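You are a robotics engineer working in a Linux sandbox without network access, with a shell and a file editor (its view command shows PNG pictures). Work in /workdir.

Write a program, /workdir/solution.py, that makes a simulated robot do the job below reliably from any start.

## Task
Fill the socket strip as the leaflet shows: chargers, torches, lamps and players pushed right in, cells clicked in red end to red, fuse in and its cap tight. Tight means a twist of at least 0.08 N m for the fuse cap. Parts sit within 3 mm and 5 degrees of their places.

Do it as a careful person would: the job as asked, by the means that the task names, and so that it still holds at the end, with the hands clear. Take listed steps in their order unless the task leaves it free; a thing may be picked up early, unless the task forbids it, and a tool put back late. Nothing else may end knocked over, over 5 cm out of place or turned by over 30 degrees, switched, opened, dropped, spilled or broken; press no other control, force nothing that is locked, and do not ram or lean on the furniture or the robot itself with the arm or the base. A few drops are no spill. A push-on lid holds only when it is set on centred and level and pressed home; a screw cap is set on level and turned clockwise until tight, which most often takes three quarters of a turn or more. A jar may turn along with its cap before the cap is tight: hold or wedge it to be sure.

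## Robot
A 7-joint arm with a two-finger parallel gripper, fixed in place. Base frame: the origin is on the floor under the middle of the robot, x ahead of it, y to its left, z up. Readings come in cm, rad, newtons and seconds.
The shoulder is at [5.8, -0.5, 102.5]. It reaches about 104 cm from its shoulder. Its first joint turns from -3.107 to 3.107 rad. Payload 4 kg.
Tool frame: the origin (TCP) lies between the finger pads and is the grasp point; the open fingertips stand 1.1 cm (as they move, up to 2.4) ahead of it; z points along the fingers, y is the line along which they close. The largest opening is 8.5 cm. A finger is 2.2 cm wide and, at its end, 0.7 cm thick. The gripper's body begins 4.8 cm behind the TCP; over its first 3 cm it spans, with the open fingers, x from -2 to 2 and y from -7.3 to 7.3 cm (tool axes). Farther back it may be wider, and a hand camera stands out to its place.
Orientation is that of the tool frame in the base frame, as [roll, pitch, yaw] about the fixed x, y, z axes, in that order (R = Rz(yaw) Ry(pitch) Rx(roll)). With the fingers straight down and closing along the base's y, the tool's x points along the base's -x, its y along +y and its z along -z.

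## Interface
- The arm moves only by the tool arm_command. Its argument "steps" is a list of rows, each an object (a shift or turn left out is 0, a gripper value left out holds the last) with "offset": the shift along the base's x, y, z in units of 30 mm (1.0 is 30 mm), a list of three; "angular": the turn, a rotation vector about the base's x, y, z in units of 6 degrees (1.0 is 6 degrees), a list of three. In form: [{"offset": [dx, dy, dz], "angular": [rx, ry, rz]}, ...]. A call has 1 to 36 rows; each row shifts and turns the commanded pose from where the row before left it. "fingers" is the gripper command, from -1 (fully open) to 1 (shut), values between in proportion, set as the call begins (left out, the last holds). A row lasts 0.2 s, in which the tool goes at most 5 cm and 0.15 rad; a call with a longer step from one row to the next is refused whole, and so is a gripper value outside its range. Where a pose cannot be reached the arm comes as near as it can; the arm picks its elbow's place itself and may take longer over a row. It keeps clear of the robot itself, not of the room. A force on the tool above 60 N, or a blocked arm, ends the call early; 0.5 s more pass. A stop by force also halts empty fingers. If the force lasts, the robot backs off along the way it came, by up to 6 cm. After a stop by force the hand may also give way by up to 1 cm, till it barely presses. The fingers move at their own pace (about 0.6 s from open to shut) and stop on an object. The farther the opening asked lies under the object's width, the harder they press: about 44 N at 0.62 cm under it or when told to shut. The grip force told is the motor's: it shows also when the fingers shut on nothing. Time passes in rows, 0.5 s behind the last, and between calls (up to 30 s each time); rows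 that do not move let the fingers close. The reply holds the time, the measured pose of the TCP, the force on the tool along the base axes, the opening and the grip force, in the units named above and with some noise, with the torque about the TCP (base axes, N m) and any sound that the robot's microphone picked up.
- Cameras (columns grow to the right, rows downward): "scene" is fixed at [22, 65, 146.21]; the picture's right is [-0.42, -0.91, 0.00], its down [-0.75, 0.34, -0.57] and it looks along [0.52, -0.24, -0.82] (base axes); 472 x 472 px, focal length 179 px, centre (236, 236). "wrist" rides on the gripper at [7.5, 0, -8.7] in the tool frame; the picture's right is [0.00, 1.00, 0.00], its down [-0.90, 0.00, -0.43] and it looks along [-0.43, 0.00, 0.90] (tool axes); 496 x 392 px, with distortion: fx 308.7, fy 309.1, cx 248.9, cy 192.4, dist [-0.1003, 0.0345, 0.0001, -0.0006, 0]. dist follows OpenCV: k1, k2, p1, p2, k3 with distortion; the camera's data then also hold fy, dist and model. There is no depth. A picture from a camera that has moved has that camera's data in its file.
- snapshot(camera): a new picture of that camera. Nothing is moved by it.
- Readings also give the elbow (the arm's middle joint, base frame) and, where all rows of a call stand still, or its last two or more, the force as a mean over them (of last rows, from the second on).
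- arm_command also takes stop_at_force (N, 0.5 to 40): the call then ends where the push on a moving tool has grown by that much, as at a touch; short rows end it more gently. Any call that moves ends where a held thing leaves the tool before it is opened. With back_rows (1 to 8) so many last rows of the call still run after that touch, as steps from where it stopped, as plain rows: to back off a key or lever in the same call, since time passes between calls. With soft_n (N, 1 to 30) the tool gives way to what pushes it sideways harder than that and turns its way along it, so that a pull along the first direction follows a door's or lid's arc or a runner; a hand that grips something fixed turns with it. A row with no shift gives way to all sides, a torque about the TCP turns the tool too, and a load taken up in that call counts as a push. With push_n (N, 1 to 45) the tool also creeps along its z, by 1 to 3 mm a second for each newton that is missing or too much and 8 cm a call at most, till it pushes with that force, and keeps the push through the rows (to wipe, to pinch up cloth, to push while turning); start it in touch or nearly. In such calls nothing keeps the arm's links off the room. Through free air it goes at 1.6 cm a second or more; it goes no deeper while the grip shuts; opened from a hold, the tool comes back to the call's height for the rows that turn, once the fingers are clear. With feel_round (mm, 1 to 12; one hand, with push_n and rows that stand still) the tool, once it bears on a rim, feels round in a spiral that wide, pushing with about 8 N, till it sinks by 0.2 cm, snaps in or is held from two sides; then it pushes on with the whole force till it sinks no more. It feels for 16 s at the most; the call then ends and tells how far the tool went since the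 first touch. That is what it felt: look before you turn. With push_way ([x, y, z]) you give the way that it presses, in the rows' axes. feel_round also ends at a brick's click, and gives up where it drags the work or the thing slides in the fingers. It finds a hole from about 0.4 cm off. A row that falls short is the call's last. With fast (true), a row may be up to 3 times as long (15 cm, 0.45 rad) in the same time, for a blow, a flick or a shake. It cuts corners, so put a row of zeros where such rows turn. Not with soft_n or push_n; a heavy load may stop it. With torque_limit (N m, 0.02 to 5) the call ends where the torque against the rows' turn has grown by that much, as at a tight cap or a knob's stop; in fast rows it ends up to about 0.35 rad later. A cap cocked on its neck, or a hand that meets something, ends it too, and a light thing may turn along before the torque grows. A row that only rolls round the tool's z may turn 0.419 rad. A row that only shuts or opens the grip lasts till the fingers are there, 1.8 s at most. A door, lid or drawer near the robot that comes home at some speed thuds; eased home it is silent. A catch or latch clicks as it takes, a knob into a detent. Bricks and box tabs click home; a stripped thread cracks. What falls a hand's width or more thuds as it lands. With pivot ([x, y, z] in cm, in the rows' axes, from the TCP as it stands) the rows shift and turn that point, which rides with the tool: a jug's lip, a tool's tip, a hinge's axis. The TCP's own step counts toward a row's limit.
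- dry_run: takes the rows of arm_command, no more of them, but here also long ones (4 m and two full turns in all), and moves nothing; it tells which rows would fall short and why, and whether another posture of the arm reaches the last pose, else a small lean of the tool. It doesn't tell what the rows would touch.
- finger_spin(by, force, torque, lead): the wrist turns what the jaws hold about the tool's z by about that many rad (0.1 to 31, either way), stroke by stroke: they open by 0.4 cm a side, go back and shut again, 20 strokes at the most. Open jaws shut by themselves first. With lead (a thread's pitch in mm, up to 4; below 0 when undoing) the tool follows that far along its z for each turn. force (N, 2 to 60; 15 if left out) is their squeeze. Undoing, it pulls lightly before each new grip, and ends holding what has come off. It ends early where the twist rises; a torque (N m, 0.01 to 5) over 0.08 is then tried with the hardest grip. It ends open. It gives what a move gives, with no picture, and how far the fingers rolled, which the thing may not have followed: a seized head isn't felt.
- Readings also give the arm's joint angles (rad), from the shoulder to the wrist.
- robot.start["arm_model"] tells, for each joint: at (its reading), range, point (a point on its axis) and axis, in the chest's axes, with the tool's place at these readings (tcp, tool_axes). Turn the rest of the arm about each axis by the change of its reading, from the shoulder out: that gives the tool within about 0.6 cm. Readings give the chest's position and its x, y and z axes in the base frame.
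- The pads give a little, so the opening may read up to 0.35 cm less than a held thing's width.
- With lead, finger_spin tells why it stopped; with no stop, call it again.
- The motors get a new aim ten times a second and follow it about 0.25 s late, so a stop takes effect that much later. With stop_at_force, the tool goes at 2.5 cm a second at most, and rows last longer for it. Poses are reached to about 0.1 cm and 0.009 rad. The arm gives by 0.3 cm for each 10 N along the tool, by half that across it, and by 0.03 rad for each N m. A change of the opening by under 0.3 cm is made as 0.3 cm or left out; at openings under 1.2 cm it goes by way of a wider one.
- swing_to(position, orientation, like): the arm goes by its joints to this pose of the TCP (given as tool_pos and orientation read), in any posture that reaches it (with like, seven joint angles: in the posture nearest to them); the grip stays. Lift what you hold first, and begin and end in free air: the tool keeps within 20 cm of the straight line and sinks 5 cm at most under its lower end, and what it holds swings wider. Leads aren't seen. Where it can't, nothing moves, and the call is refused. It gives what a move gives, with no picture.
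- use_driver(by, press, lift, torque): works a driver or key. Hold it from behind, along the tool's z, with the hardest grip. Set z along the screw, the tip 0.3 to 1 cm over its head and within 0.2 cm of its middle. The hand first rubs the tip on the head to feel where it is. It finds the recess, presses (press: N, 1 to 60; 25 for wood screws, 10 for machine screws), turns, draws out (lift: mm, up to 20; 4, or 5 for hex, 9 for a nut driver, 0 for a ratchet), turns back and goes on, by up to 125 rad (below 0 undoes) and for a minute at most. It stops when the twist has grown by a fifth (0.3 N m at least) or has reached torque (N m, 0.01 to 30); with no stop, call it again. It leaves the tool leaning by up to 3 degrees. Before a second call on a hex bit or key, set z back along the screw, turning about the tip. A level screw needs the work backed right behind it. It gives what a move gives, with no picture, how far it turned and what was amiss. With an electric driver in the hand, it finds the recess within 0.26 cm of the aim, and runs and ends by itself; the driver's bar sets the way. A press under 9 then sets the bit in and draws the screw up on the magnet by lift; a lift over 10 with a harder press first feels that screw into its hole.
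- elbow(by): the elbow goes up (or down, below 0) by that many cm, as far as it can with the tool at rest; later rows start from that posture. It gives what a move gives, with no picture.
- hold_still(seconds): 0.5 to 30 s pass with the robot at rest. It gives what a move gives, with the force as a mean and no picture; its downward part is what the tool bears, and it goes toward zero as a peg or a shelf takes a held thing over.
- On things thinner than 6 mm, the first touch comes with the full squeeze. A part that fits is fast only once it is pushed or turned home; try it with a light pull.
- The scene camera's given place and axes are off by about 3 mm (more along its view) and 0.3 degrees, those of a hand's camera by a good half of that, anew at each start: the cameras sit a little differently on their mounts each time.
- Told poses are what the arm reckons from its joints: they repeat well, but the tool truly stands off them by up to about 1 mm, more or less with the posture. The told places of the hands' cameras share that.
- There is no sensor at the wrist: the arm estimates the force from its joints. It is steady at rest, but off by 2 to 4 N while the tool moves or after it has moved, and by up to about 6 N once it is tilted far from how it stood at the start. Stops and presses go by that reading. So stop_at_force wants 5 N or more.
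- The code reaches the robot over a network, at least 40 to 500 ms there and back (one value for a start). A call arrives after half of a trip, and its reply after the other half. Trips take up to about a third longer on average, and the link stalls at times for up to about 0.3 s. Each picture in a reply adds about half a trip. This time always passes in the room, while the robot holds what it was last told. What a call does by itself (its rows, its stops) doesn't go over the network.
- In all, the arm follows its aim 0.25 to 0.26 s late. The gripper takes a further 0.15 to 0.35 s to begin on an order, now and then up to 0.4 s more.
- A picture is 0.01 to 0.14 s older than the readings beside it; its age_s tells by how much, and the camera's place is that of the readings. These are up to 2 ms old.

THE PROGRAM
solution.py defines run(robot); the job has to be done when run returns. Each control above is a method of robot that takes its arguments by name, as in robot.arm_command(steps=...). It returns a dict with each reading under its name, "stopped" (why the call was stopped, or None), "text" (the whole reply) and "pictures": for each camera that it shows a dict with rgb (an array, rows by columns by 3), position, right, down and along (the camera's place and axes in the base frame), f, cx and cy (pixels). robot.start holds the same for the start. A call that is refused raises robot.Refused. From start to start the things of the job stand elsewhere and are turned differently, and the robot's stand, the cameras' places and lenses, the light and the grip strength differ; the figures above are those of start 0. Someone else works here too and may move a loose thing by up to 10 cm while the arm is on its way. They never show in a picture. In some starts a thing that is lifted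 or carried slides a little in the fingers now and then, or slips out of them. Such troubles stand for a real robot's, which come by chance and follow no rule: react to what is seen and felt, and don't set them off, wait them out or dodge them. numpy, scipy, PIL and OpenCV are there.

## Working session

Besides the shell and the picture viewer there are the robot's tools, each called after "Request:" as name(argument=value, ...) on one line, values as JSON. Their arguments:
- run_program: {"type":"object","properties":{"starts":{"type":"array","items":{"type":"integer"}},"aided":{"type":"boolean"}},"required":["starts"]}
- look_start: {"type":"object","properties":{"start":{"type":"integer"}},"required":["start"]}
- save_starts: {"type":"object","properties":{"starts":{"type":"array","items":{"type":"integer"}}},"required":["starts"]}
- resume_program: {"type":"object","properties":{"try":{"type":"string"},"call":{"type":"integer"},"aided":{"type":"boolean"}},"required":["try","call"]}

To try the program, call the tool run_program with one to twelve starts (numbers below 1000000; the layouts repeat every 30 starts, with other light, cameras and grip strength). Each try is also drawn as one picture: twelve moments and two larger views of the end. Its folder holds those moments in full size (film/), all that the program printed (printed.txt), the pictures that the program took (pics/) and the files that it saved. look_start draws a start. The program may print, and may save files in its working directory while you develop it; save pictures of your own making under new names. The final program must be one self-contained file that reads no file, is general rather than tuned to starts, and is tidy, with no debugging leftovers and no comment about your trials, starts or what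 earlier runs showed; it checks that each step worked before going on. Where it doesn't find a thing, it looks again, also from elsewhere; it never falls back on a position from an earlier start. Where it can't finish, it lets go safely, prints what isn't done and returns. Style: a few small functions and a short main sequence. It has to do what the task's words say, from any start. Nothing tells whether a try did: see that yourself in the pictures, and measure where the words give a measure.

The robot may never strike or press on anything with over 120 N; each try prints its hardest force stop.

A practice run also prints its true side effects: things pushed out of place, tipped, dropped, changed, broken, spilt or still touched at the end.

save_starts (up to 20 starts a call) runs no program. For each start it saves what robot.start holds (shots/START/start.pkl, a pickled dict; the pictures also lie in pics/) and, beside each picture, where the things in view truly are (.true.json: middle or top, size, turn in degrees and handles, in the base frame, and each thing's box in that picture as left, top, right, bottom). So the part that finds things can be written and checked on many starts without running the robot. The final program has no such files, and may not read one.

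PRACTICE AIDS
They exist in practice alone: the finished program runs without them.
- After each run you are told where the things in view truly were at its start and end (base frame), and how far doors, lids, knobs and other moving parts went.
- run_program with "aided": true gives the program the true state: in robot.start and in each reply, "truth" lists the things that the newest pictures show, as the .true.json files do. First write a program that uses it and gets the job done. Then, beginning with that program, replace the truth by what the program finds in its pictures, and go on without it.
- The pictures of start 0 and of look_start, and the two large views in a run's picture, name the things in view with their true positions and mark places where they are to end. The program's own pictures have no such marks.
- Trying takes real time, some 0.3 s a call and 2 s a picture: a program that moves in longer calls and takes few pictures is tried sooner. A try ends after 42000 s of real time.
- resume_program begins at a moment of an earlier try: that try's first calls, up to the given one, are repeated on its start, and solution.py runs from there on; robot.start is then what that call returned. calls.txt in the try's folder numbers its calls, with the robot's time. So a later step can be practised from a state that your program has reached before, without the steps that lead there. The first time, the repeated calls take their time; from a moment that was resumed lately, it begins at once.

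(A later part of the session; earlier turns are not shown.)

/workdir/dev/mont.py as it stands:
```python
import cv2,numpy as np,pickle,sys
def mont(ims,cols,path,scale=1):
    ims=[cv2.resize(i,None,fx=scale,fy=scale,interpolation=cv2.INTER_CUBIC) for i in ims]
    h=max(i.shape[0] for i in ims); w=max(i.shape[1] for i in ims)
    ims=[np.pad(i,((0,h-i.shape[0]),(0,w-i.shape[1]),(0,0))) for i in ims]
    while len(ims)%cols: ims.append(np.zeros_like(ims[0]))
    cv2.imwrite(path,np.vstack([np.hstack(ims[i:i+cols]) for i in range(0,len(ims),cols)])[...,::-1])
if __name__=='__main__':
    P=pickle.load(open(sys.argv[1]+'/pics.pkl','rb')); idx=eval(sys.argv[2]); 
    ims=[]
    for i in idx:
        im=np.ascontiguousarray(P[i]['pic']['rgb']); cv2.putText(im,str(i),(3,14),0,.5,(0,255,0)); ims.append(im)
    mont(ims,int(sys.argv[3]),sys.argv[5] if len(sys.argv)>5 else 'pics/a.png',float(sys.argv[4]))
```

Request:
run_program(starts=[173,174,175,176,177,178,179,180,181,182,183,184], aided=false)

```text
start 173: the program ran to its end; ended at 1234 s after 729 calls; force stops 0; side effects: none; picture: runs/052_start173/film.png
truly, at the start (base frame, cm): fuse middle [52.3, 21.9, 75.1], turned -45.0 degrees; black usb charger middle [41.1, 45.1, 76.7], turned -45.0 degrees; red usb torch middle [25.4, 48.8, 77.1], turned -45.0 degrees; green usb lamp middle [14.8, 59.4, 77.7], turned -45.0 degrees; teal cell charger middle [55.8, 30.5, 76.9], turned -45.0 degrees; rechargeable cell middle [44.0, 33.3, 74.9], turned -44.0 degrees; rechargeable cell middle [40.5, 30.5, 74.9], turned 134.0 degrees; white usb charger middle [28.0, 61.1, 76.7], turned -156.0 degrees; blue usb player middle [29.0, 45.3, 76.9], turned -45.0 degrees; yellow usb torch middle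 [16.7, 53.0, 73.8], turned 138.0 degrees; purple cell charger middle [33.7, 52.6, 76.9], turned -45.0 degrees; rechargeable cell middle [49.2, 28.0, 74.9], turned 135.0 degrees; rechargeable cell middle [46.2, 25.0, 74.9], turned -45.0 degrees; grey usb charger middle [48.5, 37.8, 76.7], turned -45.0 degrees; pink usb player middle [32.5, 41.7, 76.9], turned -45.0 degrees; orange usb lamp middle [21.9, 52.3, 77.7], turned -45.0 degrees
truly, at the end (base frame, cm): black usb charger middle [38.4, 61.3, 77.7], turned -45.0 degrees; red usb torch middle [37.4, 62.3, 83.2], turned -45.0 degrees; green usb lamp middle [39.3, 60.4, 83.8], turned -45.0 degrees; teal cell charger middle [44.1, 55.6, 77.9], turned -45.0 degrees; rechargeable cell middle [56.8, 45.1, 80.6], turned -45.0 degrees; rechargeable cell middle [54.7, 43.0, 80.5], turned -45.0 degrees; white usb charger middle [50.0, 49.7, 77.7], turned -45.0 degrees; blue usb player middle [49.0, 50.7, 83.0], turned -45.0 degrees; yellow usb torch middle [50.9, 48.8, 83.2], turned -45.0 degrees; purple cell charger middle [55.7, 44.0, 77.9], turned -45.0 degrees; rechargeable cell middle [45.2, 56.7, 80.5], turned -45.0 degrees; rechargeable cell middle [43.1, 54.6, 80.5], turned -45.0 degrees; grey usb charger middle [61.6, 38.1, 77.7], turned -45.0 degrees; pink usb player middle [60.6, 39.1, 83.0], turned -45.0 degrees; orange usb lamp middle [62.6, 37.2, 83.8], turned 134.0 degrees; fuse cap middle [32.0, 67.7, 78.1], turned -154.0 degrees
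All parts are in.

start 174: the program ran to its end; ended at 1429 s after 721 calls; force stops 0; side effects: none; picture: runs/052_start174/film.png
truly, at the start (base frame, cm): fuse middle [59.4, 7.8, 75.1], turned -45.0 degrees; black usb charger middle [46.0, 31.4, 76.6], turned 120.0 degrees; red usb torch middle [32.5, 34.7, 77.1], turned -45.0 degrees; green usb lamp middle [21.9, 45.3, 77.7], turned -45.0 degrees; teal cell charger middle [62.9, 16.4, 76.9], turned -45.0 degrees; rechargeable cell middle [50.4, 20.0, 74.9], turned -45.0 degrees; rechargeable cell middle [47.2, 16.8, 74.9], turned 135.0 degrees; white usb charger middle [33.5, 45.7, 76.7], turned -45.0 degrees; blue usb player middle [36.1, 31.1, 76.9], turned -45.0 degrees; yellow usb torch middle [26.2, 32.7, 73.8], turned -72.0 degrees; purple cell charger middle [40.8, 38.4, 76.9], turned -45.0 degrees; rechargeable cell middle [56.3, 13.9, 74.9], turned 135.0 degrees; rechargeable cell middle [53.3, 10.9, 74.9], turned -45.0 degrees; grey usb charger middle [55.6, 23.6, 76.7], turned -45.0 degrees; pink usb player middle [39.6, 27.6, 76.9], turned -45.0 degrees; orange usb lamp middle [29.0, 38.2, 77.7], turned -45.0 degrees
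truly, at the end (base frame, cm): black usb charger middle [45.5, 47.2, 77.7], turned -45.0 degrees; red usb torch middle [44.5, 48.2, 83.2], turned -45.0 degrees; green usb lamp middle [46.4, 46.3, 83.8], turned -45.0 degrees; teal cell charger middle [51.2, 41.5, 77.9], turned -45.0 degrees; rechargeable cell middle [63.8, 30.9, 80.5], turned -45.0 degrees; rechargeable cell middle [50.1, 40.4, 80.5], turned -45.0 degrees; white usb charger middle [57.1, 35.6, 77.7], turned -45.0 degrees; blue usb player middle [56.1, 36.6, 83.0], turned -45.0 degrees; yellow usb torch middle [58.1, 34.6, 83.2], turned -45.0 degrees; purple cell charger middle [62.8, 29.9, 77.9], turned -45.0 degrees; rechargeable cell middle [52.2, 42.5, 80.5], turned -45.0 degrees; rechargeable cell middle [61.7, 28.8, 80.5], turned -45.0 degrees; grey usb charger middle [68.7, 24.0, 77.7], turned -45.0 degrees; pink usb player middle [67.7, 25.0, 83.0], turned -45.0 degrees; orange usb lamp middle [69.6, 23.0, 83.8], turned 135.0 degrees; fuse cap middle [39.1, 53.5, 78.1], turned 146.0 degrees
All parts are in.

start 175: the program ran to its end; ended at 1582 s after 750 calls; force stops 0; side effects: none; picture: runs/052_start175/film.png
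truly, at the start (base frame, cm): fuse middle [59.4, 14.9, 75.1], turned -45.0 degrees; black usb charger middle [48.2, 38.1, 76.7], turned -45.0 degrees; red usb torch middle [30.1, 34.7, 73.6], turned -108.0 degrees; green usb lamp middle [21.9, 52.3, 77.7], turned -45.0 degrees; teal cell charger middle [62.9, 23.4, 76.9], turned -45.0 degrees; rechargeable cell middle [50.4, 27.1, 74.9], turned -45.0 degrees; rechargeable cell middle [47.2, 23.9, 74.9], turned 135.0 degrees; white usb charger middle [33.5, 52.8, 76.7], turned -45.0 degrees; blue usb player middle [36.0, 38.2, 76.9], turned -45.0 degrees; yellow usb torch middle [21.8, 43.6, 73.8], turned -39.0 degrees; purple cell charger middle [40.8, 45.5, 76.9], turned -45.0 degrees; rechargeable cell middle [56.3, 21.0, 74.9], turned 135.0 degrees; rechargeable cell middle [53.3, 18.0, 74.9], turned -45.0 degrees; grey usb charger middle [55.6, 30.7, 76.7], turned -45.0 degrees; pink usb player middle [39.6, 34.7, 76.9], turned -45.0 degrees; orange usb lamp middle [29.0, 45.3, 77.7], turned -45.0 degrees
truly, at the end (base frame, cm): black usb charger middle [45.4, 54.3, 77.7], turned -45.0 degrees; red usb torch middle [44.5, 55.2, 83.2], turned -45.0 degrees; green usb lamp middle [46.5, 53.3, 83.8], turned -45.0 degrees; teal cell charger middle [51.2, 48.5, 77.9], turned -45.0 degrees; rechargeable cell middle [52.2, 49.6, 80.5], turned -45.0 degrees; rechargeable cell middle [50.1, 47.5, 80.5], turned -45.0 degrees; white usb charger middle [57.1, 42.7, 77.7], turned -45.0 degrees; blue usb player middle [56.1, 43.6, 83.0], turned -45.0 degrees; yellow usb torch middle [58.1, 41.6, 83.2], turned -45.0 degrees; purple cell charger middle [62.8, 36.9, 77.9], turned -45.0 degrees; rechargeable cell middle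 [63.9, 38.0, 80.5], turned -45.0 degrees; rechargeable cell middle [61.7, 35.9, 80.5], turned -45.0 degrees; grey usb charger middle [68.6, 31.1, 77.7], turned -45.0 degrees; pink usb player middle [67.7, 32.1, 83.0], turned -45.0 degrees; orange usb lamp middle [69.7, 30.1, 83.8], turned 135.0 degrees; fuse cap middle [39.1, 60.6, 78.1], turned -98.0 degrees
All parts are in.

start 176: the program ran to its end; ended at 1546 s after 801 calls; force stops 0; side effects: none; picture: runs/052_start176/film.png
truly, at the start (base frame, cm): fuse middle [59.4, 14.9, 75.1], turned -45.0 degrees; black usb charger middle [48.2, 38.1, 76.7], turned -45.0 degrees; red usb torch middle [29.3, 40.1, 73.8], turned 134.0 degrees; green usb lamp middle [21.9, 52.3, 77.7], turned -45.0 degrees; teal cell charger middle [78.9, 23.3, 75.6], turned 66.0 degrees; rechargeable cell middle [50.4, 27.1, 74.9], turned -45.0 degrees; rechargeable cell middle [47.2, 23.9, 74.9], turned 135.0 degrees; white usb charger middle [33.5, 52.8, 76.7], turned -45.0 degrees; blue usb player middle [36.0, 38.2, 76.9], turned -45.0 degrees; yellow usb torch middle [21.4, 43.4, 73.6], turned -113.0 degrees; purple cell charger middle [40.8, 45.5, 76.9], turned -45.0 degrees; rechargeable cell middle [56.3, 21.0, 74.9], turned 135.0 degrees; rechargeable cell middle [53.3, 18.0, 74.9], turned -45.0 degrees; grey usb charger middle [55.6, 30.7, 76.7], turned -45.0 degrees; pink usb player middle [39.6, 34.7, 76.9], turned -45.0 degrees; orange usb lamp middle [29.0, 45.3, 77.7], turned -45.0 degrees
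truly, at the end (base frame, cm): black usb charger middle [45.4, 54.3, 77.7], turned -45.0 degrees; red usb torch middle [44.5, 55.3, 83.2], turned -45.0 degrees; green usb lamp middle [46.4, 53.3, 83.8], turned -45.0 degrees; teal cell charger middle [51.2, 48.5, 77.9], turned -45.0 degrees; rechargeable cell middle [52.3, 49.6, 80.5], turned -45.0 degrees; rechargeable cell middle [50.1, 47.5, 80.5], turned -45.0 degrees; white usb charger middle [57.0, 42.7, 77.7], turned -45.0 degrees; blue usb player middle [56.1, 43.7, 83.0], turned -45.0 degrees; yellow usb torch middle [58.0, 41.7, 83.2], turned 135.0 degrees; purple cell charger middle [62.8, 36.9, 77.9], turned -45.0 degrees; rechargeable cell middle [63.9, 38.0, 80.5], turned -45.0 degrees; rechargeable cell middle [61.7, 35.9, 80.6], turned -45.0 degrees; grey usb charger middle [68.7, 31.1, 77.7], turned -45.0 degrees; pink usb player middle [67.7, 32.1, 83.0], turned -45.0 degrees; orange usb lamp middle [69.7, 30.1, 83.8], turned 135.0 degrees; fuse cap middle [39.1, 60.6, 78.1], turned 164.0 degrees
All parts are in.

start 177: the program ran to its end; ended at 1340 s after 768 calls; force stops 0; side effects: none; picture: runs/052_start177/film.png
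truly, at the start (base frame, cm): fuse middle [52.3, 7.8, 75.1], turned -45.0 degrees; black usb charger middle [41.1, 31.0, 76.7], turned -45.0 degrees; red usb torch middle [28.5, 36.8, 73.8], turned -43.0 degrees; green usb lamp middle [14.8, 45.3, 77.7], turned -45.0 degrees; teal cell charger middle [66.5, 11.4, 75.6], turned -31.0 degrees; rechargeable cell middle [43.3, 20.0, 74.9], turned -45.0 degrees; rechargeable cell middle [40.1, 16.8, 74.9], turned 135.0 degrees; white usb charger middle [26.4, 45.7, 76.7], turned -45.0 degrees; blue usb player middle [29.0, 31.1, 76.9], turned -45.0 degrees; yellow usb torch middle [21.7, 33.1, 73.8], turned 136.0 degrees; purple cell charger middle [33.7, 38.4, 76.9], turned -45.0 degrees; rechargeable cell middle [49.2, 13.9, 74.9], turned 135.0 degrees; rechargeable cell middle [46.0, 11.1, 74.9], turned -45.0 degrees; grey usb charger middle [48.5, 23.6, 76.7], turned -45.0 degrees; pink usb player middle [32.5, 27.6, 76.9], turned -45.0 degrees; orange usb lamp middle [21.9, 38.2, 77.7], turned -45.0 degrees
truly, at the end (base frame, cm): black usb charger middle [38.4, 47.2, 77.7], turned -45.0 degrees; red usb torch middle [37.4, 48.2, 83.2], turned -45.0 degrees; green usb lamp middle [39.4, 46.3, 83.8], turned -45.0 degrees; teal cell charger middle [44.1, 41.5, 77.9], turned -45.0 degrees; rechargeable cell middle [45.2, 42.5, 80.5], turned -45.0 degrees; rechargeable cell middle [43.1, 40.4, 80.5], turned -45.0 degrees; white usb charger middle [50.0, 35.6, 77.7], turned -45.0 degrees; blue usb player middle [49.0, 36.6, 83.0], turned -45.0 degrees; yellow usb torch middle [51.0, 34.6, 83.2], turned -44.0 degrees; purple cell charger middle [55.7, 29.9, 77.9], turned -45.0 degrees; rechargeable cell middle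 [56.7, 31.0, 80.5], turned -45.0 degrees; rechargeable cell middle [54.6, 28.8, 80.5], turned -45.0 degrees; grey usb charger middle [61.6, 24.0, 77.7], turned -45.0 degrees; pink usb player middle [60.6, 25.0, 83.0], turned -44.0 degrees; orange usb lamp middle [62.5, 23.1, 83.8], turned 135.0 degrees; fuse cap middle [32.0, 53.5, 78.1], turned 156.0 degrees
All parts are in.

start 178: the program ran to its end; ended at 2127 s after 1201 calls; force stops 0; side effects: none; picture: runs/052_start178/film.png
truly, at the start (base frame, cm): fuse middle [66.5, 14.9, 75.1], turned -45.0 degrees; black usb charger middle [55.3, 38.1, 76.7], turned -45.0 degrees; red usb torch middle [41.1, 34.0, 73.8], turned -37.0 degrees; green usb lamp middle [29.0, 52.3, 77.7], turned -45.0 degrees; teal cell charger middle [77.4, 15.1, 75.6], turned -97.0 degrees; rechargeable cell middle [57.5, 27.1, 74.9], turned -45.0 degrees; rechargeable cell middle [54.2, 23.9, 74.9], turned 135.0 degrees; white usb charger middle [35.4, 63.1, 75.6], turned -103.0 degrees; blue usb player middle [43.1, 38.2, 76.9], turned -45.0 degrees; yellow usb torch middle [30.5, 45.9, 73.8], turned 133.0 degrees; purple cell charger middle [47.9, 45.5, 76.9], turned -45.0 degrees; rechargeable cell middle [63.3, 21.0, 74.9], turned 135.0 degrees; rechargeable cell middle [60.4, 18.0, 74.9], turned -45.0 degrees; grey usb charger middle [62.6, 30.7, 76.7], turned -45.0 degrees; pink usb player middle [46.7, 34.7, 76.9], turned -45.0 degrees; orange usb lamp middle [36.0, 45.3, 77.7], turned -45.0 degrees
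truly, at the end (base frame, cm): black usb charger middle [52.5, 54.3, 77.7], turned -45.0 degrees; red usb torch middle [51.5, 55.3, 83.2], turned -46.0 degrees; green usb lamp middle [53.4, 53.4, 83.8], turned -46.0 degrees; teal cell charger middle [58.3, 48.5, 77.9], turned -45.0 degrees; rechargeable cell middle [59.3, 49.6, 80.5], turned -45.0 degrees; rechargeable cell middle [57.2, 47.5, 80.5], turned -45.0 degrees; white usb charger middle [64.1, 42.7, 77.7], turned -45.0 degrees; blue usb player middle [63.1, 43.7, 83.0], turned -45.0 degrees; yellow usb torch middle [65.2, 41.7, 83.2], turned -45.0 degrees; purple cell charger middle [69.8, 36.9, 77.9], turned -45.0 degrees; rechargeable cell middle [70.9, 38.0, 80.5], turned -45.0 degrees; rechargeable cell middle [68.8, 35.9, 80.5], turned -45.0 degrees; grey usb charger middle [75.7, 31.1, 77.7], turned -45.0 degrees; pink usb player middle [74.8, 32.1, 83.0], turned 135.0 degrees; orange usb lamp middle [76.8, 30.2, 83.8], turned -45.0 degrees; fuse cap middle [46.1, 60.6, 78.1], turned 48.0 degrees
teal charger: there is no room to put it down
yellow torch: it left the fingers
yellow torch: it slipped out of the fingers
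All parts are in.

start 179: the program ran to its end; ended at 1488 s after 784 calls; force stops 0; side effects: none; picture: runs/052_start179/film.png
truly, at the start (base frame, cm): fuse middle [59.4, 21.9, 75.1], turned -45.0 degrees; black usb charger middle [48.2, 45.1, 76.7], turned -45.0 degrees; red usb torch middle [29.7, 43.9, 73.8], turned 159.0 degrees; green usb lamp middle [21.9, 59.4, 77.7], turned -45.0 degrees; teal cell charger middle [65.1, 28.0, 76.9], turned 144.0 degrees; rechargeable cell middle [50.4, 34.1, 74.9], turned -45.0 degrees; rechargeable cell middle [47.6, 30.5, 74.9], turned 135.0 degrees; white usb charger middle [30.1, 62.7, 76.7], turned -94.0 degrees; blue usb player middle [36.1, 45.3, 76.9], turned -45.0 degrees; yellow usb torch middle [21.2, 54.0, 73.8], turned -56.0 degrees; purple cell charger middle [40.8, 52.5, 76.9], turned -45.0 degrees; rechargeable cell middle [56.3, 28.0, 74.9], turned 135.0 degrees; rechargeable cell middle [53.3, 25.0, 74.9], turned -45.0 degrees; grey usb charger middle [55.6, 37.8, 76.7], turned -45.0 degrees; pink usb player middle [39.6, 41.7, 76.9], turned -45.0 degrees; orange usb lamp middle [29.0, 52.3, 77.7], turned -45.0 degrees
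truly, at the end (base frame, cm): black usb charger middle [45.5, 61.3, 77.7], turned -45.0 degrees; red usb torch middle [44.5, 62.3, 83.2], turned -45.0 degrees; green usb lamp middle [46.5, 60.3, 83.8], turned -45.0 degrees; teal cell charger middle [51.2, 55.6, 78.0], turned -45.0 degrees; rechargeable cell middle [63.9, 45.1, 80.5], turned -45.0 degrees; rechargeable cell middle [61.7, 42.9, 80.5], turned -45.0 degrees; white usb charger middle [57.1, 49.7, 77.7], turned -45.0 degrees; blue usb player middle [56.0, 50.8, 83.0], turned -45.0 degrees; yellow usb torch middle [58.2, 48.8, 83.2], turned -45.0 degrees; purple cell charger middle [62.8, 44.0, 77.9], turned -45.0 degrees; rechargeable cell middle [52.3, 56.7, 80.6], turned -45.0 degrees; rechargeable cell middle [50.1, 54.6, 80.6], turned -45.0 degrees; grey usb charger middle [68.7, 38.1, 77.7], turned -45.0 degrees; pink usb player middle [67.7, 39.1, 83.0], turned -45.0 degrees; orange usb lamp middle [69.7, 37.1, 83.8], turned -45.0 degrees; fuse cap middle [39.1, 67.7, 78.1], turned 172.0 degrees
yellow torch: the fingers closed to 6.08 cm, not 6.9 cm
All parts are in.

start 180: the program ran to its end; ended at 2028 s after 1140 calls; force stops 0; side effects: none; picture: runs/052_start180/film.png
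truly, at the start (base frame, cm): fuse middle [55.9, 25.5, 75.1], turned -45.0 degrees; black usb charger middle [44.7, 48.6, 76.7], turned -45.0 degrees; red usb torch middle [29.0, 52.3, 77.1], turned -45.0 degrees; teal cell charger middle [64.0, 33.7, 76.7], turned -16.0 degrees; rechargeable cell middle [46.9, 37.7, 74.9], turned -45.0 degrees; rechargeable cell middle [43.6, 34.5, 74.9], turned 135.0 degrees; white usb charger middle [30.0, 63.4, 76.7], turned -45.0 degrees; blue usb player middle [32.5, 48.8, 76.9], turned -45.0 degrees; purple cell charger middle [37.3, 56.1, 76.9], turned -45.0 degrees; rechargeable cell middle [52.8, 31.6, 74.9], turned 135.0 degrees; rechargeable cell middle [49.8, 28.5, 74.9], turned -45.0 degrees; grey usb charger middle [52.0, 41.3, 76.7], turned -45.0 degrees; pink usb player middle [36.1, 45.3, 76.9], turned -45.0 degrees; fuse cap middle [61.6, 16.6, 74.1], turned -161.0 degrees; hanger arm middle [68.8, 17.8, 73.9], turned 45.0 degrees
truly, at the end (base frame, cm): black usb charger middle [41.9, 64.8, 77.7], turned -45.0 degrees; red usb torch middle [41.0, 65.9, 83.2], turned -44.0 degrees; green usb lamp middle [42.9, 63.9, 83.8], turned -45.0 degrees; teal cell charger middle [47.7, 59.1, 77.9], turned -45.0 degrees; rechargeable cell middle [60.4, 48.6, 80.5], turned -45.0 degrees; rechargeable cell middle [58.2, 46.5, 80.5], turned -45.0 degrees; white usb charger middle [53.5, 53.2, 77.7], turned -45.0 degrees; blue usb player middle [52.5, 54.3, 83.0], turned -45.0 degrees; yellow usb torch middle [54.5, 52.2, 83.2], turned -46.0 degrees; purple cell charger middle [59.3, 47.5, 77.9], turned -45.0 degrees; rechargeable cell middle [48.7, 60.2, 80.5], turned -45.0 degrees; rechargeable cell middle [46.6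, 58.1, 80.6], turned -45.0 degrees; grey usb charger middle [65.1, 41.6, 77.7], turned -45.0 degrees; pink usb player middle [64.1, 42.6, 83.0], turned -45.0 degrees; orange usb lamp middle [66.1, 40.7, 83.8], turned -45.0 degrees; fuse cap middle [35.6, 71.2, 78.1], turned -23.0 degrees
purple charger: it left the fingers
purple charger: it slipped out of the fingers
cell 2: it left the fingers
cell 2: it slipped out of the fingers
yellow torch: it left the fingers
yellow torch: it slipped out of the fingers
yellow torch: it did not click in
yellow torch: it did not click in
yellow torch: it did not click in
yellow torch: it did not go down into its place
All parts are in.

start 181: the program ran to its end; ended at 1279 s after 722 calls; force stops 0; side effects: none; picture: runs/052_start181/film.png
truly, at the start (base frame, cm): black usb charger middle [51.7, 34.5, 76.7], turned -45.0 degrees; red usb torch middle [36.0, 38.2, 77.1], turned -45.0 degrees; green usb lamp middle [25.4, 48.8, 77.7], turned -45.0 degrees; teal cell charger middle [66.4, 19.9, 76.9], turned -45.0 degrees; rechargeable cell middle [53.9, 23.5, 74.9], turned -45.0 degrees; white usb charger middle [37.0, 49.2, 76.7], turned -45.0 degrees; blue usb player middle [39.6, 34.7, 76.9], turned -45.0 degrees; yellow usb torch middle [23.7, 44.7, 73.8], turned 117.0 degrees; purple cell charger middle [44.3, 41.9, 76.9], turned -45.0 degrees; rechargeable cell middle [59.8, 17.4, 74.9], turned 135.0 degrees; rechargeable cell middle [56.8, 14.4, 74.9], turned -45.0 degrees; grey usb charger middle [59.1, 27.2, 76.7], turned -45.0 degrees; pink usb player middle [43.1, 31.1, 76.9], turned -45.0 degrees; orange usb lamp middle [32.5, 41.7, 77.7], turned -45.0 degrees; fuse cap middle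 [66.6, 0.3, 74.1], turned 45.0 degrees
truly, at the end (base frame, cm): black usb charger middle [49.0, 50.7, 77.7], turned -45.0 degrees; red usb torch middle [48.0, 51.7, 83.2], turned -45.0 degrees; green usb lamp middle [49.8, 49.9, 83.8], turned -45.0 degrees; teal cell charger middle [54.7, 45.0, 77.9], turned -45.0 degrees; rechargeable cell middle [67.4, 34.5, 80.5], turned -45.0 degrees; rechargeable cell middle [65.3, 32.4, 80.6], turned -45.0 degrees; white usb charger middle [60.6, 39.1, 77.7], turned -45.0 degrees; blue usb player middle [59.5, 40.2, 83.0], turned -45.0 degrees; yellow usb torch middle [61.6, 38.1, 83.2], turned 135.0 degrees; purple cell charger middle [66.3, 33.4, 77.9], turned -45.0 degrees; rechargeable cell middle [55.8, 46.1, 80.5], turned -45.0 degrees; rechargeable cell middle [53.7, 44.0, 80.5], turned -45.0 degrees; grey usb charger middle [72.2, 27.5, 77.7], turned -45.0 degrees; pink usb player middle [71.2, 28.5, 83.0], turned -45.0 degrees; orange usb lamp middle [73.2, 26.6, 83.8], turned -45.0 degrees; fuse cap middle [42.6, 57.1, 78.1], turned 138.0 degrees
All parts are in.

start 182: the program ran to its end; ended at 1434 s after 822 calls; force stops 0; side effects: none; picture: runs/052_start182/film.png
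truly, at the start (base frame, cm): fuse middle [18.4, -55.9, 75.1], turned -135.0 degrees; black usb charger middle [41.6, -44.7, 76.7], turned -135.0 degrees; red usb torch middle [43.7, -24.8, 73.8], turned -118.0 degrees; green usb lamp middle [55.9, -18.4, 77.7], turned -135.0 degrees; teal cell charger middle [27.0, -59.3, 76.9], turned -135.0 degrees; rechargeable cell middle [30.6, -46.9, 74.9], turned -135.0 degrees; rechargeable cell middle [27.4, -43.6, 74.9], turned 45.0 degrees; white usb charger middle [63.0, -27.4, 75.4], turned 110.0 degrees; blue usb player middle [41.7, -32.5, 76.9], turned -135.0 degrees; yellow usb torch middle [54.4, -25.3, 73.8], turned -126.0 degrees; purple cell charger middle [49.0, -37.3, 76.9], turned -135.0 degrees; rechargeable cell middle [24.5, -52.7, 74.9], turned 45.0 degrees; rechargeable cell middle [21.5, -49.8, 74.9], turned -135.0 degrees; grey usb charger middle [34.2, -52.0, 76.7], turned -135.0 degrees; pink usb player middle [38.2, -36.1, 76.9], turned -135.0 degrees; orange usb lamp middle [48.8, -25.4, 77.7], turned -135.0 degrees
truly, at the end (base frame, cm): black usb charger middle [57.8, -41.9, 77.7], turned -135.0 degrees; red usb torch middle [58.8, -40.9, 83.2], turned -134.0 degrees; green usb lamp middle [56.7, -43.0, 83.8], turned -135.0 degrees; teal cell charger middle [52.1, -47.7, 77.9], turned -135.0 degrees; rechargeable cell middle [53.1, -48.7, 80.5], turned -135.0 degrees; rechargeable cell middle [51.0, -46.6, 80.5], turned -135.0 degrees; white usb charger middle [46.2, -53.5, 77.7], turned -135.0 degrees; blue usb player middle [47.2, -52.5, 83.0], turned -135.0 degrees; yellow usb torch middle [45.2, -54.5, 83.2], turned 46.0 degrees; purple cell charger middle [40.5, -59.2, 77.9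], turned -135.0 degrees; rechargeable cell middle [41.5, -60.3, 80.5], turned -135.0 degrees; rechargeable cell middle [39.4, -58.2, 80.5], turned -135.0 degrees; grey usb charger middle [34.6, -65.1, 77.7], turned -135.0 degrees; pink usb player middle [35.6, -64.1, 83.0], turned -135.0 degrees; orange usb lamp middle [33.6, -66.1, 83.8], turned -135.0 degrees; fuse cap middle [64.1, -35.6, 78.1], turned 3.0 degrees
yellow torch: the fingers closed to 6.16 cm, not 6.9 cm
All parts are in.

start 183: the program ran to its end; ended at 1314 s after 737 calls; force stops 0; side effects: none; picture: runs/052_start183/film.png
truly, at the start (base frame, cm): fuse middle [59.4, 14.8, 75.1], turned -45.0 degrees; black usb charger middle [48.2, 38.0, 76.7], turned -45.0 degrees; red usb torch middle [32.5, 41.7, 77.1], turned -45.0 degrees; green usb lamp middle [21.9, 52.3, 77.7], turned -45.0 degrees; teal cell charger middle [62.9, 23.4, 76.9], turned -45.0 degrees; rechargeable cell middle [50.4, 27.1, 74.9], turned -45.0 degrees; rechargeable cell middle [47.2, 23.9, 74.9], turned 135.0 degrees; white usb charger middle [32.6, 61.4, 75.6], turned -165.0 degrees; blue usb player middle [36.1, 38.2, 76.9], turned -45.0 degrees; yellow usb torch middle [26.5, 39.4, 73.8], turned 130.0 degrees; purple cell charger middle [40.8, 45.5, 76.9], turned -45.0 degrees; rechargeable cell middle [56.3, 21.0, 74.9], turned 135.0 degrees; rechargeable cell middle [53.3, 17.9, 74.9], turned -45.0 degrees; grey usb charger middle [55.6, 30.7, 76.7], turned -45.0 degrees; pink usb player middle [39.6, 34.6, 76.9], turned -45.0 degrees; orange usb lamp middle [29.0, 45.3, 77.7], turned -45.0 degrees
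truly, at the end (base frame, cm): black usb charger middle [45.5, 54.2, 77.7], turned -45.0 degrees; red usb torch middle [44.5, 55.2, 83.2], turned -45.0 degrees; green usb lamp middle [46.5, 53.3, 83.8], turned -45.0 degrees; teal cell charger middle [51.2, 48.5, 77.9], turned -45.0 degrees; rechargeable cell middle [52.3, 49.6, 80.6], turned -45.0 degrees; rechargeable cell middle [50.2, 47.5, 80.6], turned -45.0 degrees; white usb charger middle [57.1, 42.6, 77.7], turned -45.0 degrees; blue usb player middle [56.1, 43.7, 83.0], turned -45.0 degrees; yellow usb torch middle [58.1, 41.7, 83.2], turned 135.0 degrees; purple cell charger middle [62.8, 36.9, 77.9], turned -45.0 degrees; rechargeable cell middle [63.9, 38.0, 80.5], turned -44.0 degrees; rechargeable cell middle [61.8, 35.9, 80.5], turned -45.0 degrees; grey usb charger middle [68.7, 31.0, 77.7], turned -45.0 degrees; pink usb player middle [67.7, 32.1, 83.0], turned -45.0 degrees; orange usb lamp middle [69.6, 30.0, 83.8], turned 134.0 degrees; fuse cap middle [39.1, 60.6, 78.1], turned -74.0 degrees
All parts are in.

start 184: the program ran to its end; ended at 1480 s after 821 calls; force stops 0; side effects: none; picture: runs/052_start184/film.png
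truly, at the start (base frame, cm): black usb charger middle [57.7, -6.5, 76.7], turned 4.0 degrees; red usb torch middle [40.9, 3.1, 73.6], turned -154.0 degrees; green usb lamp middle [47.5, 16.5, 77.7], turned -90.0 degrees; teal cell charger middle [56.0, -32.9, 76.9], turned -90.0 degrees; rechargeable cell middle [49.8, -21.5, 74.9], turned -90.0 degrees; rechargeable cell middle [45.3, -22.4, 74.9], turned 92.0 degrees; white usb charger middle [59.2, 19.2, 75.4], turned 166.0 degrees; blue usb player middle [47.5, -3.5, 76.9], turned -90.0 degrees; yellow usb torch middle [51.1, 12.0, 73.8], turned -84.0 degrees; purple cell charger middle [57.8, 1.6, 76.9], turned 25.0 degrees; rechargeable cell middle [49.6, -30.0, 74.9], turned 90.0 degrees; rechargeable cell middle [45.4, -30.0, 74.9], turned -90.0 degrees; grey usb charger middle [56.0, -22.6, 76.7], turned -90.0 degrees; pink usb player middle [47.5, -8.5, 76.9], turned -90.0 degrees; orange usb lamp middle [47.5, 6.5, 77.7], turned -90.0 degrees; fuse cap middle [52.5, -43.9, 74.5], turned 174.0 degrees
truly, at the end (base frame, cm): black usb charger middle [65.5, 1.2, 77.7], turned -90.0 degrees; red usb torch middle [65.5, 2.6, 83.2], turned -90.0 degrees; green usb lamp middle [65.5, -0.2, 83.8], turned 90.0 degrees; teal cell charger middle [65.5, -6.9, 77.9], turned -90.0 degrees; rechargeable cell middle [67.0, -23.3, 80.5], turned -89.0 degrees; rechargeable cell middle [64.0, -23.3, 80.5], turned -90.0 degrees; white usb charger middle [65.5, -15.2, 77.7], turned -90.0 degrees; blue usb player middle [65.5, -13.8, 83.0], turned -90.0 degrees; yellow usb torch middle [65.5, -16.5, 83.2], turned -90.0 degrees; purple cell charger middle [65.5, -23.3, 77.9], turned -90.0 degrees; rechargeable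 cell middle [67.0, -6.9, 80.5], turned -90.0 degrees; rechargeable cell middle [64.0, -6.9, 80.5], turned -90.0 degrees; grey usb charger middle [65.5, -31.6, 77.7], turned -90.0 degrees; pink usb player middle [65.5, -30.2, 83.0], turned -90.0 degrees; orange usb lamp middle [65.5, -33.0, 83.8], turned -90.0 degrees; fuse cap middle [65.5, 10.2, 78.1], turned -120.0 degrees
All parts are in.
```

```bash
cd /workdir; cmp solution.py final_rev13.py && echo same; ls runs/052_start180 runs/052_start180/film; grep -n -i "torque" runs/052_start180/calls.txt | head -20 | cut -c1-260
```

```text
same
runs/052_start180:
calls.txt
film
film.png
pics
printed.txt
solution.py

runs/052_start180/film:
00_0s.png
01_55s.png
02_122s.png
03_199s.png
04_324s.png
05_519s.png
06_710s.png
07_977s.png
08_1204s.png
09_1482s.png
10_1731s.png
11_2028s.png
```

View /workdir/runs/052_start180/film.png

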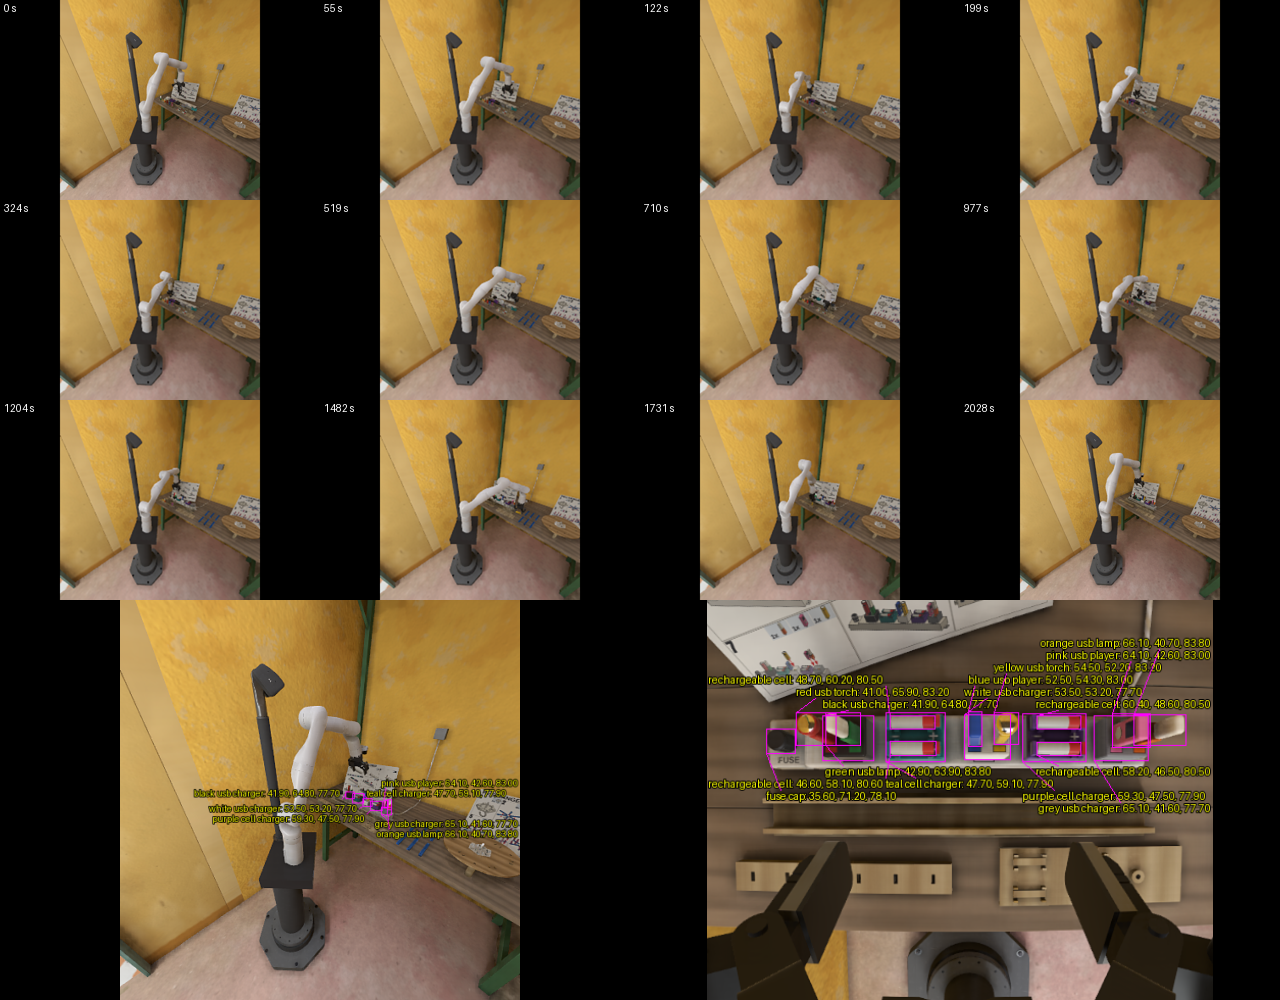

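View /workdir/runs/052_start178/film.png

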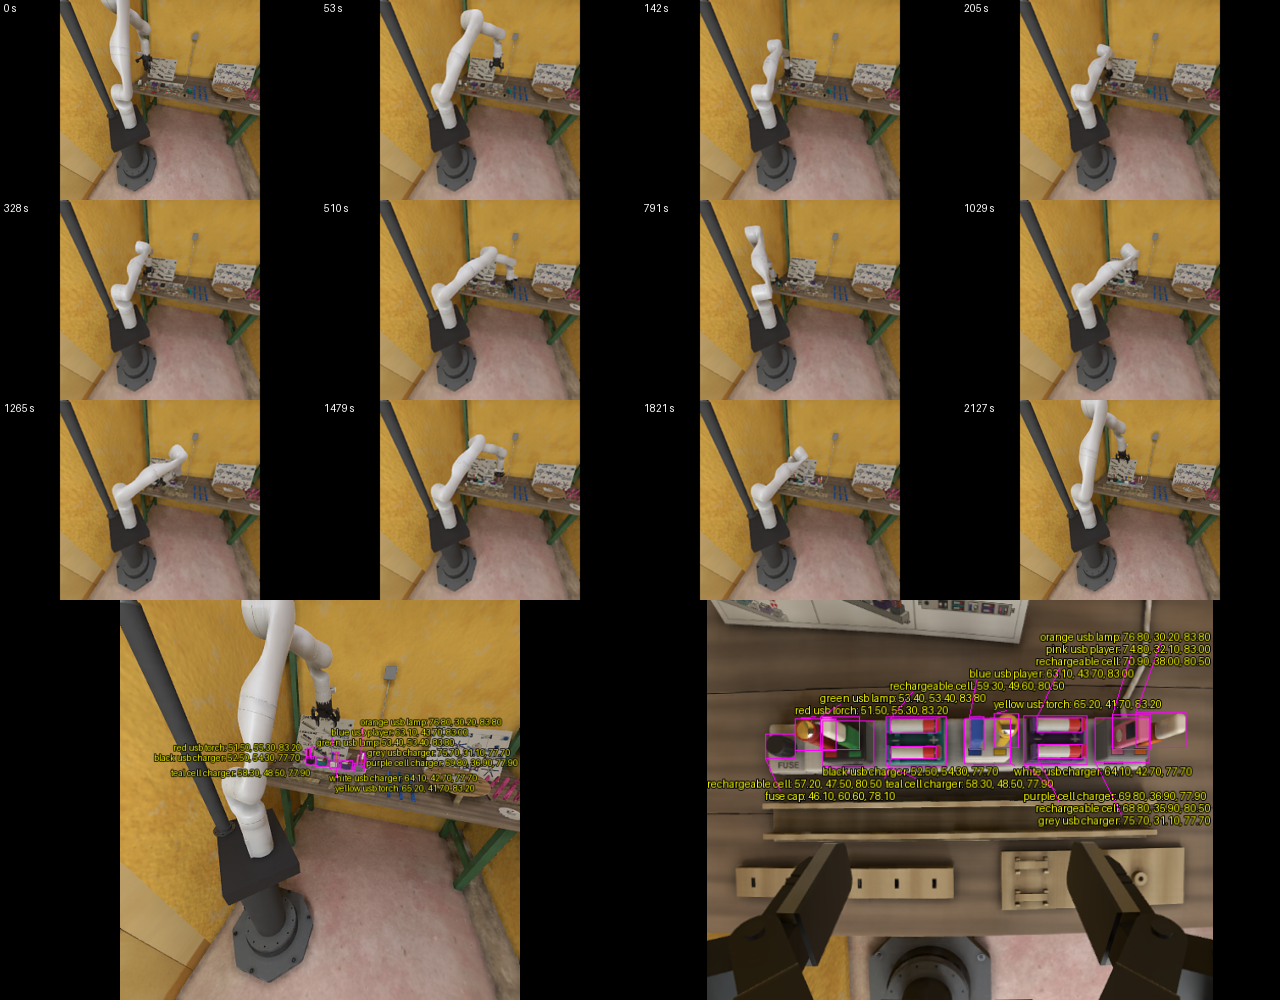

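```bash
cd /workdir && sed -n 48,85p runs/052_start180/calls.txt | cut -c1-220; echo; grep -n "open(\|pickle\|np.load\|imwrite\|truth\|\.save(" solution.py; grep -n "^import\|^from" solution.py; grep -n "#" solution.py | cut -c1-150; python -m pyflakes solution.py 2>&1 | head; head -20 solution.py
```

```text
48 115.2 s arm_command
49 117.9 s arm_command
50 120.4 s arm_command
51 120.6 s snapshot
52 122.0 s arm_command
53 125.1 s arm_command
54 126.4 s arm_command
55 127.8 s arm_command
56 129.6 s arm_command
57 131.7 s arm_command
58 131.9 s snapshot
59 134.4 s arm_command
60 134.7 s snapshot
61 138.7 s arm_command
62 140.6 s arm_command
63 141.9 s arm_command
64 145.4 s arm_command
65 146.5 s arm_command
66 147.6 s arm_command
67 148.6 s arm_command
68 149.7 s arm_command
69 150.8 s arm_command
70 152.4 s arm_command
71 154.1 s arm_command
72 156.2 s arm_command
73 156.4 s snapshot
74 159.0 s arm_command
75 159.2 s snapshot
76 163.3 s arm_command
77 166.2 s arm_command
78 169.1 s arm_command
79 169.3 s snapshot
80 172.2 s arm_command
81 172.4 s snapshot
82 176.6 s arm_command
83 178.9 s arm_command
84 181.2 s arm_command
85 183.0 s elbow

2:from contextlib import suppress
3:from copy import copy
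4:from functools import cached_property, lru_cache
5:from itertools import product
7:import cv2
8:import numpy as np
9:from scipy.ndimage import maximum_filter1d, minimum_filter1d
10:from scipy.optimize import linprog
11:from scipy.spatial import ConvexHull, KDTree
12:from scipy.spatial.transform import Rotation
14:# ---------------------------------------------------------------- geometry
198:# ---------------------------------------------------------------- the things of the job
199:# Bench frame: x along the strip from its fuse end, y away from the robot, z up from the table top.
403:# ---------------------------------------------------------------- the height map
442:# ---------------------------------------------------------------- seeing
444:# A colour has a spread, and runs from its lit to its shaded tint. A tint is (brightness, red over green,
445:# green over blue), in logarithms and relative to the white of the strip. Steel also mirrors any other tint.
776:# ---------------------------------------------------------------- finding the bench
860:# ---------------------------------------------------------------- the arm
1071:# ---------------------------------------------------------------- planning
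1313:# ---------------------------------------------------------------- the work
1315:STILL_THERE, GLIMPSED, FOUND = 0.3, 0.4, 0.5  # how well pictures have to agree
1317:BEFORE_LAMP = {"green": "red torch", "orange": "pink player"}  # a tall lamp would be in the way of its neighbour
1363:    # ---- moving and looking
1411:    # ---- finding things
1496:    # ---- handling things
1671:    # ---- the steps
python3.13: No module named pyflakes
"""Fill a socket strip as its leaflet shows. Lengths are in cm; poses are 4x4 matrices."""
from contextlib import suppress
from copy import copy
from functools import cached_property, lru_cache
from itertools import product

import cv2
import numpy as np
from scipy.ndimage import maximum_filter1d, minimum_filter1d
from scipy.optimize import linprog
from scipy.spatial import ConvexHull, KDTree
from scipy.spatial.transform import Rotation

# ---------------------------------------------------------------- geometry

X, Y, Z = np.eye(3)
DEG = np.pi / 180


def unit(v):
```

```bash
cd /workdir && cat dev/raw.py; ls runs/052_start173/pics | tail -4; for s in 173 174 175 176 177 178 179 180 181 182 183 184; do echo -n "$s: "; cmp runs/052_start$s/solution.py solution.py && echo -n "same; "; tr '\n' '|' < runs/052_start$s/printed.txt | cut -c1-200; echo; done
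```

```text
# raw.py RUN "[pic numbers]" cols scale [x0,y0,x1,y1]
import sys,cv2,numpy as np; sys.path.insert(0,'/workdir/dev')
from mont import mont
ims=[]
for n in eval(sys.argv[2]):
    im=cv2.imread('/workdir/runs/%s/pics/%03d_wrist.png'%(sys.argv[1],n))[...,::-1]
    if len(sys.argv)>5: a,b,c,d=eval(sys.argv[5]); im=im[b:d,a:c]
    im=np.ascontiguousarray(im); cv2.putText(im,str(n),(3,14),0,.5,(0,255,0)); ims.append(im)
mont(ims,int(sys.argv[3]),'/workdir/pics/a.png',float(sys.argv[4]))
779_wrist.json
779_wrist.png
781_wrist.json
781_wrist.png
173: same; All parts are in.|

174: same; All parts are in.|

175: same; All parts are in.|

176: same; All parts are in.|

177: same; All parts are in.|

178: same; teal charger: there is no room to put it down|yellow torch: it left the fingers|yellow torch: it slipped out of the fingers|All parts are in.|

179: same; yellow torch: the fingers closed to 6.08 cm, not 6.9 cm|All parts are in.|

180: same; purple charger: it left the fingers|purple charger: it slipped out of the fingers|cell 2: it left the fingers|cell 2: it slipped out of the fingers|yellow torch: it left the fingers|yellow torch: it s

181: same; All parts are in.|

182: same; yellow torch: the fingers closed to 6.16 cm, not 6.9 cm|All parts are in.|

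183: same; All parts are in.|

184: same; All parts are in.|
```

```bash
cd /workdir && python - <<'EOF'
import cv2,numpy as np
ims=[]
for s in range(173,185):
    im=cv2.imread(f'runs/052_start{s}/film.png')[660:920,707:1213].copy()
    cv2.putText(im,str(s),(3,250),0,.7,(0,255,0),2); ims.append(im)
cv2.imwrite('pics/ends052.png',np.vstack([np.hstack(ims[i:i+3]) for i in range(0,12,3)]))
EOF
```

```text
(no output)
```

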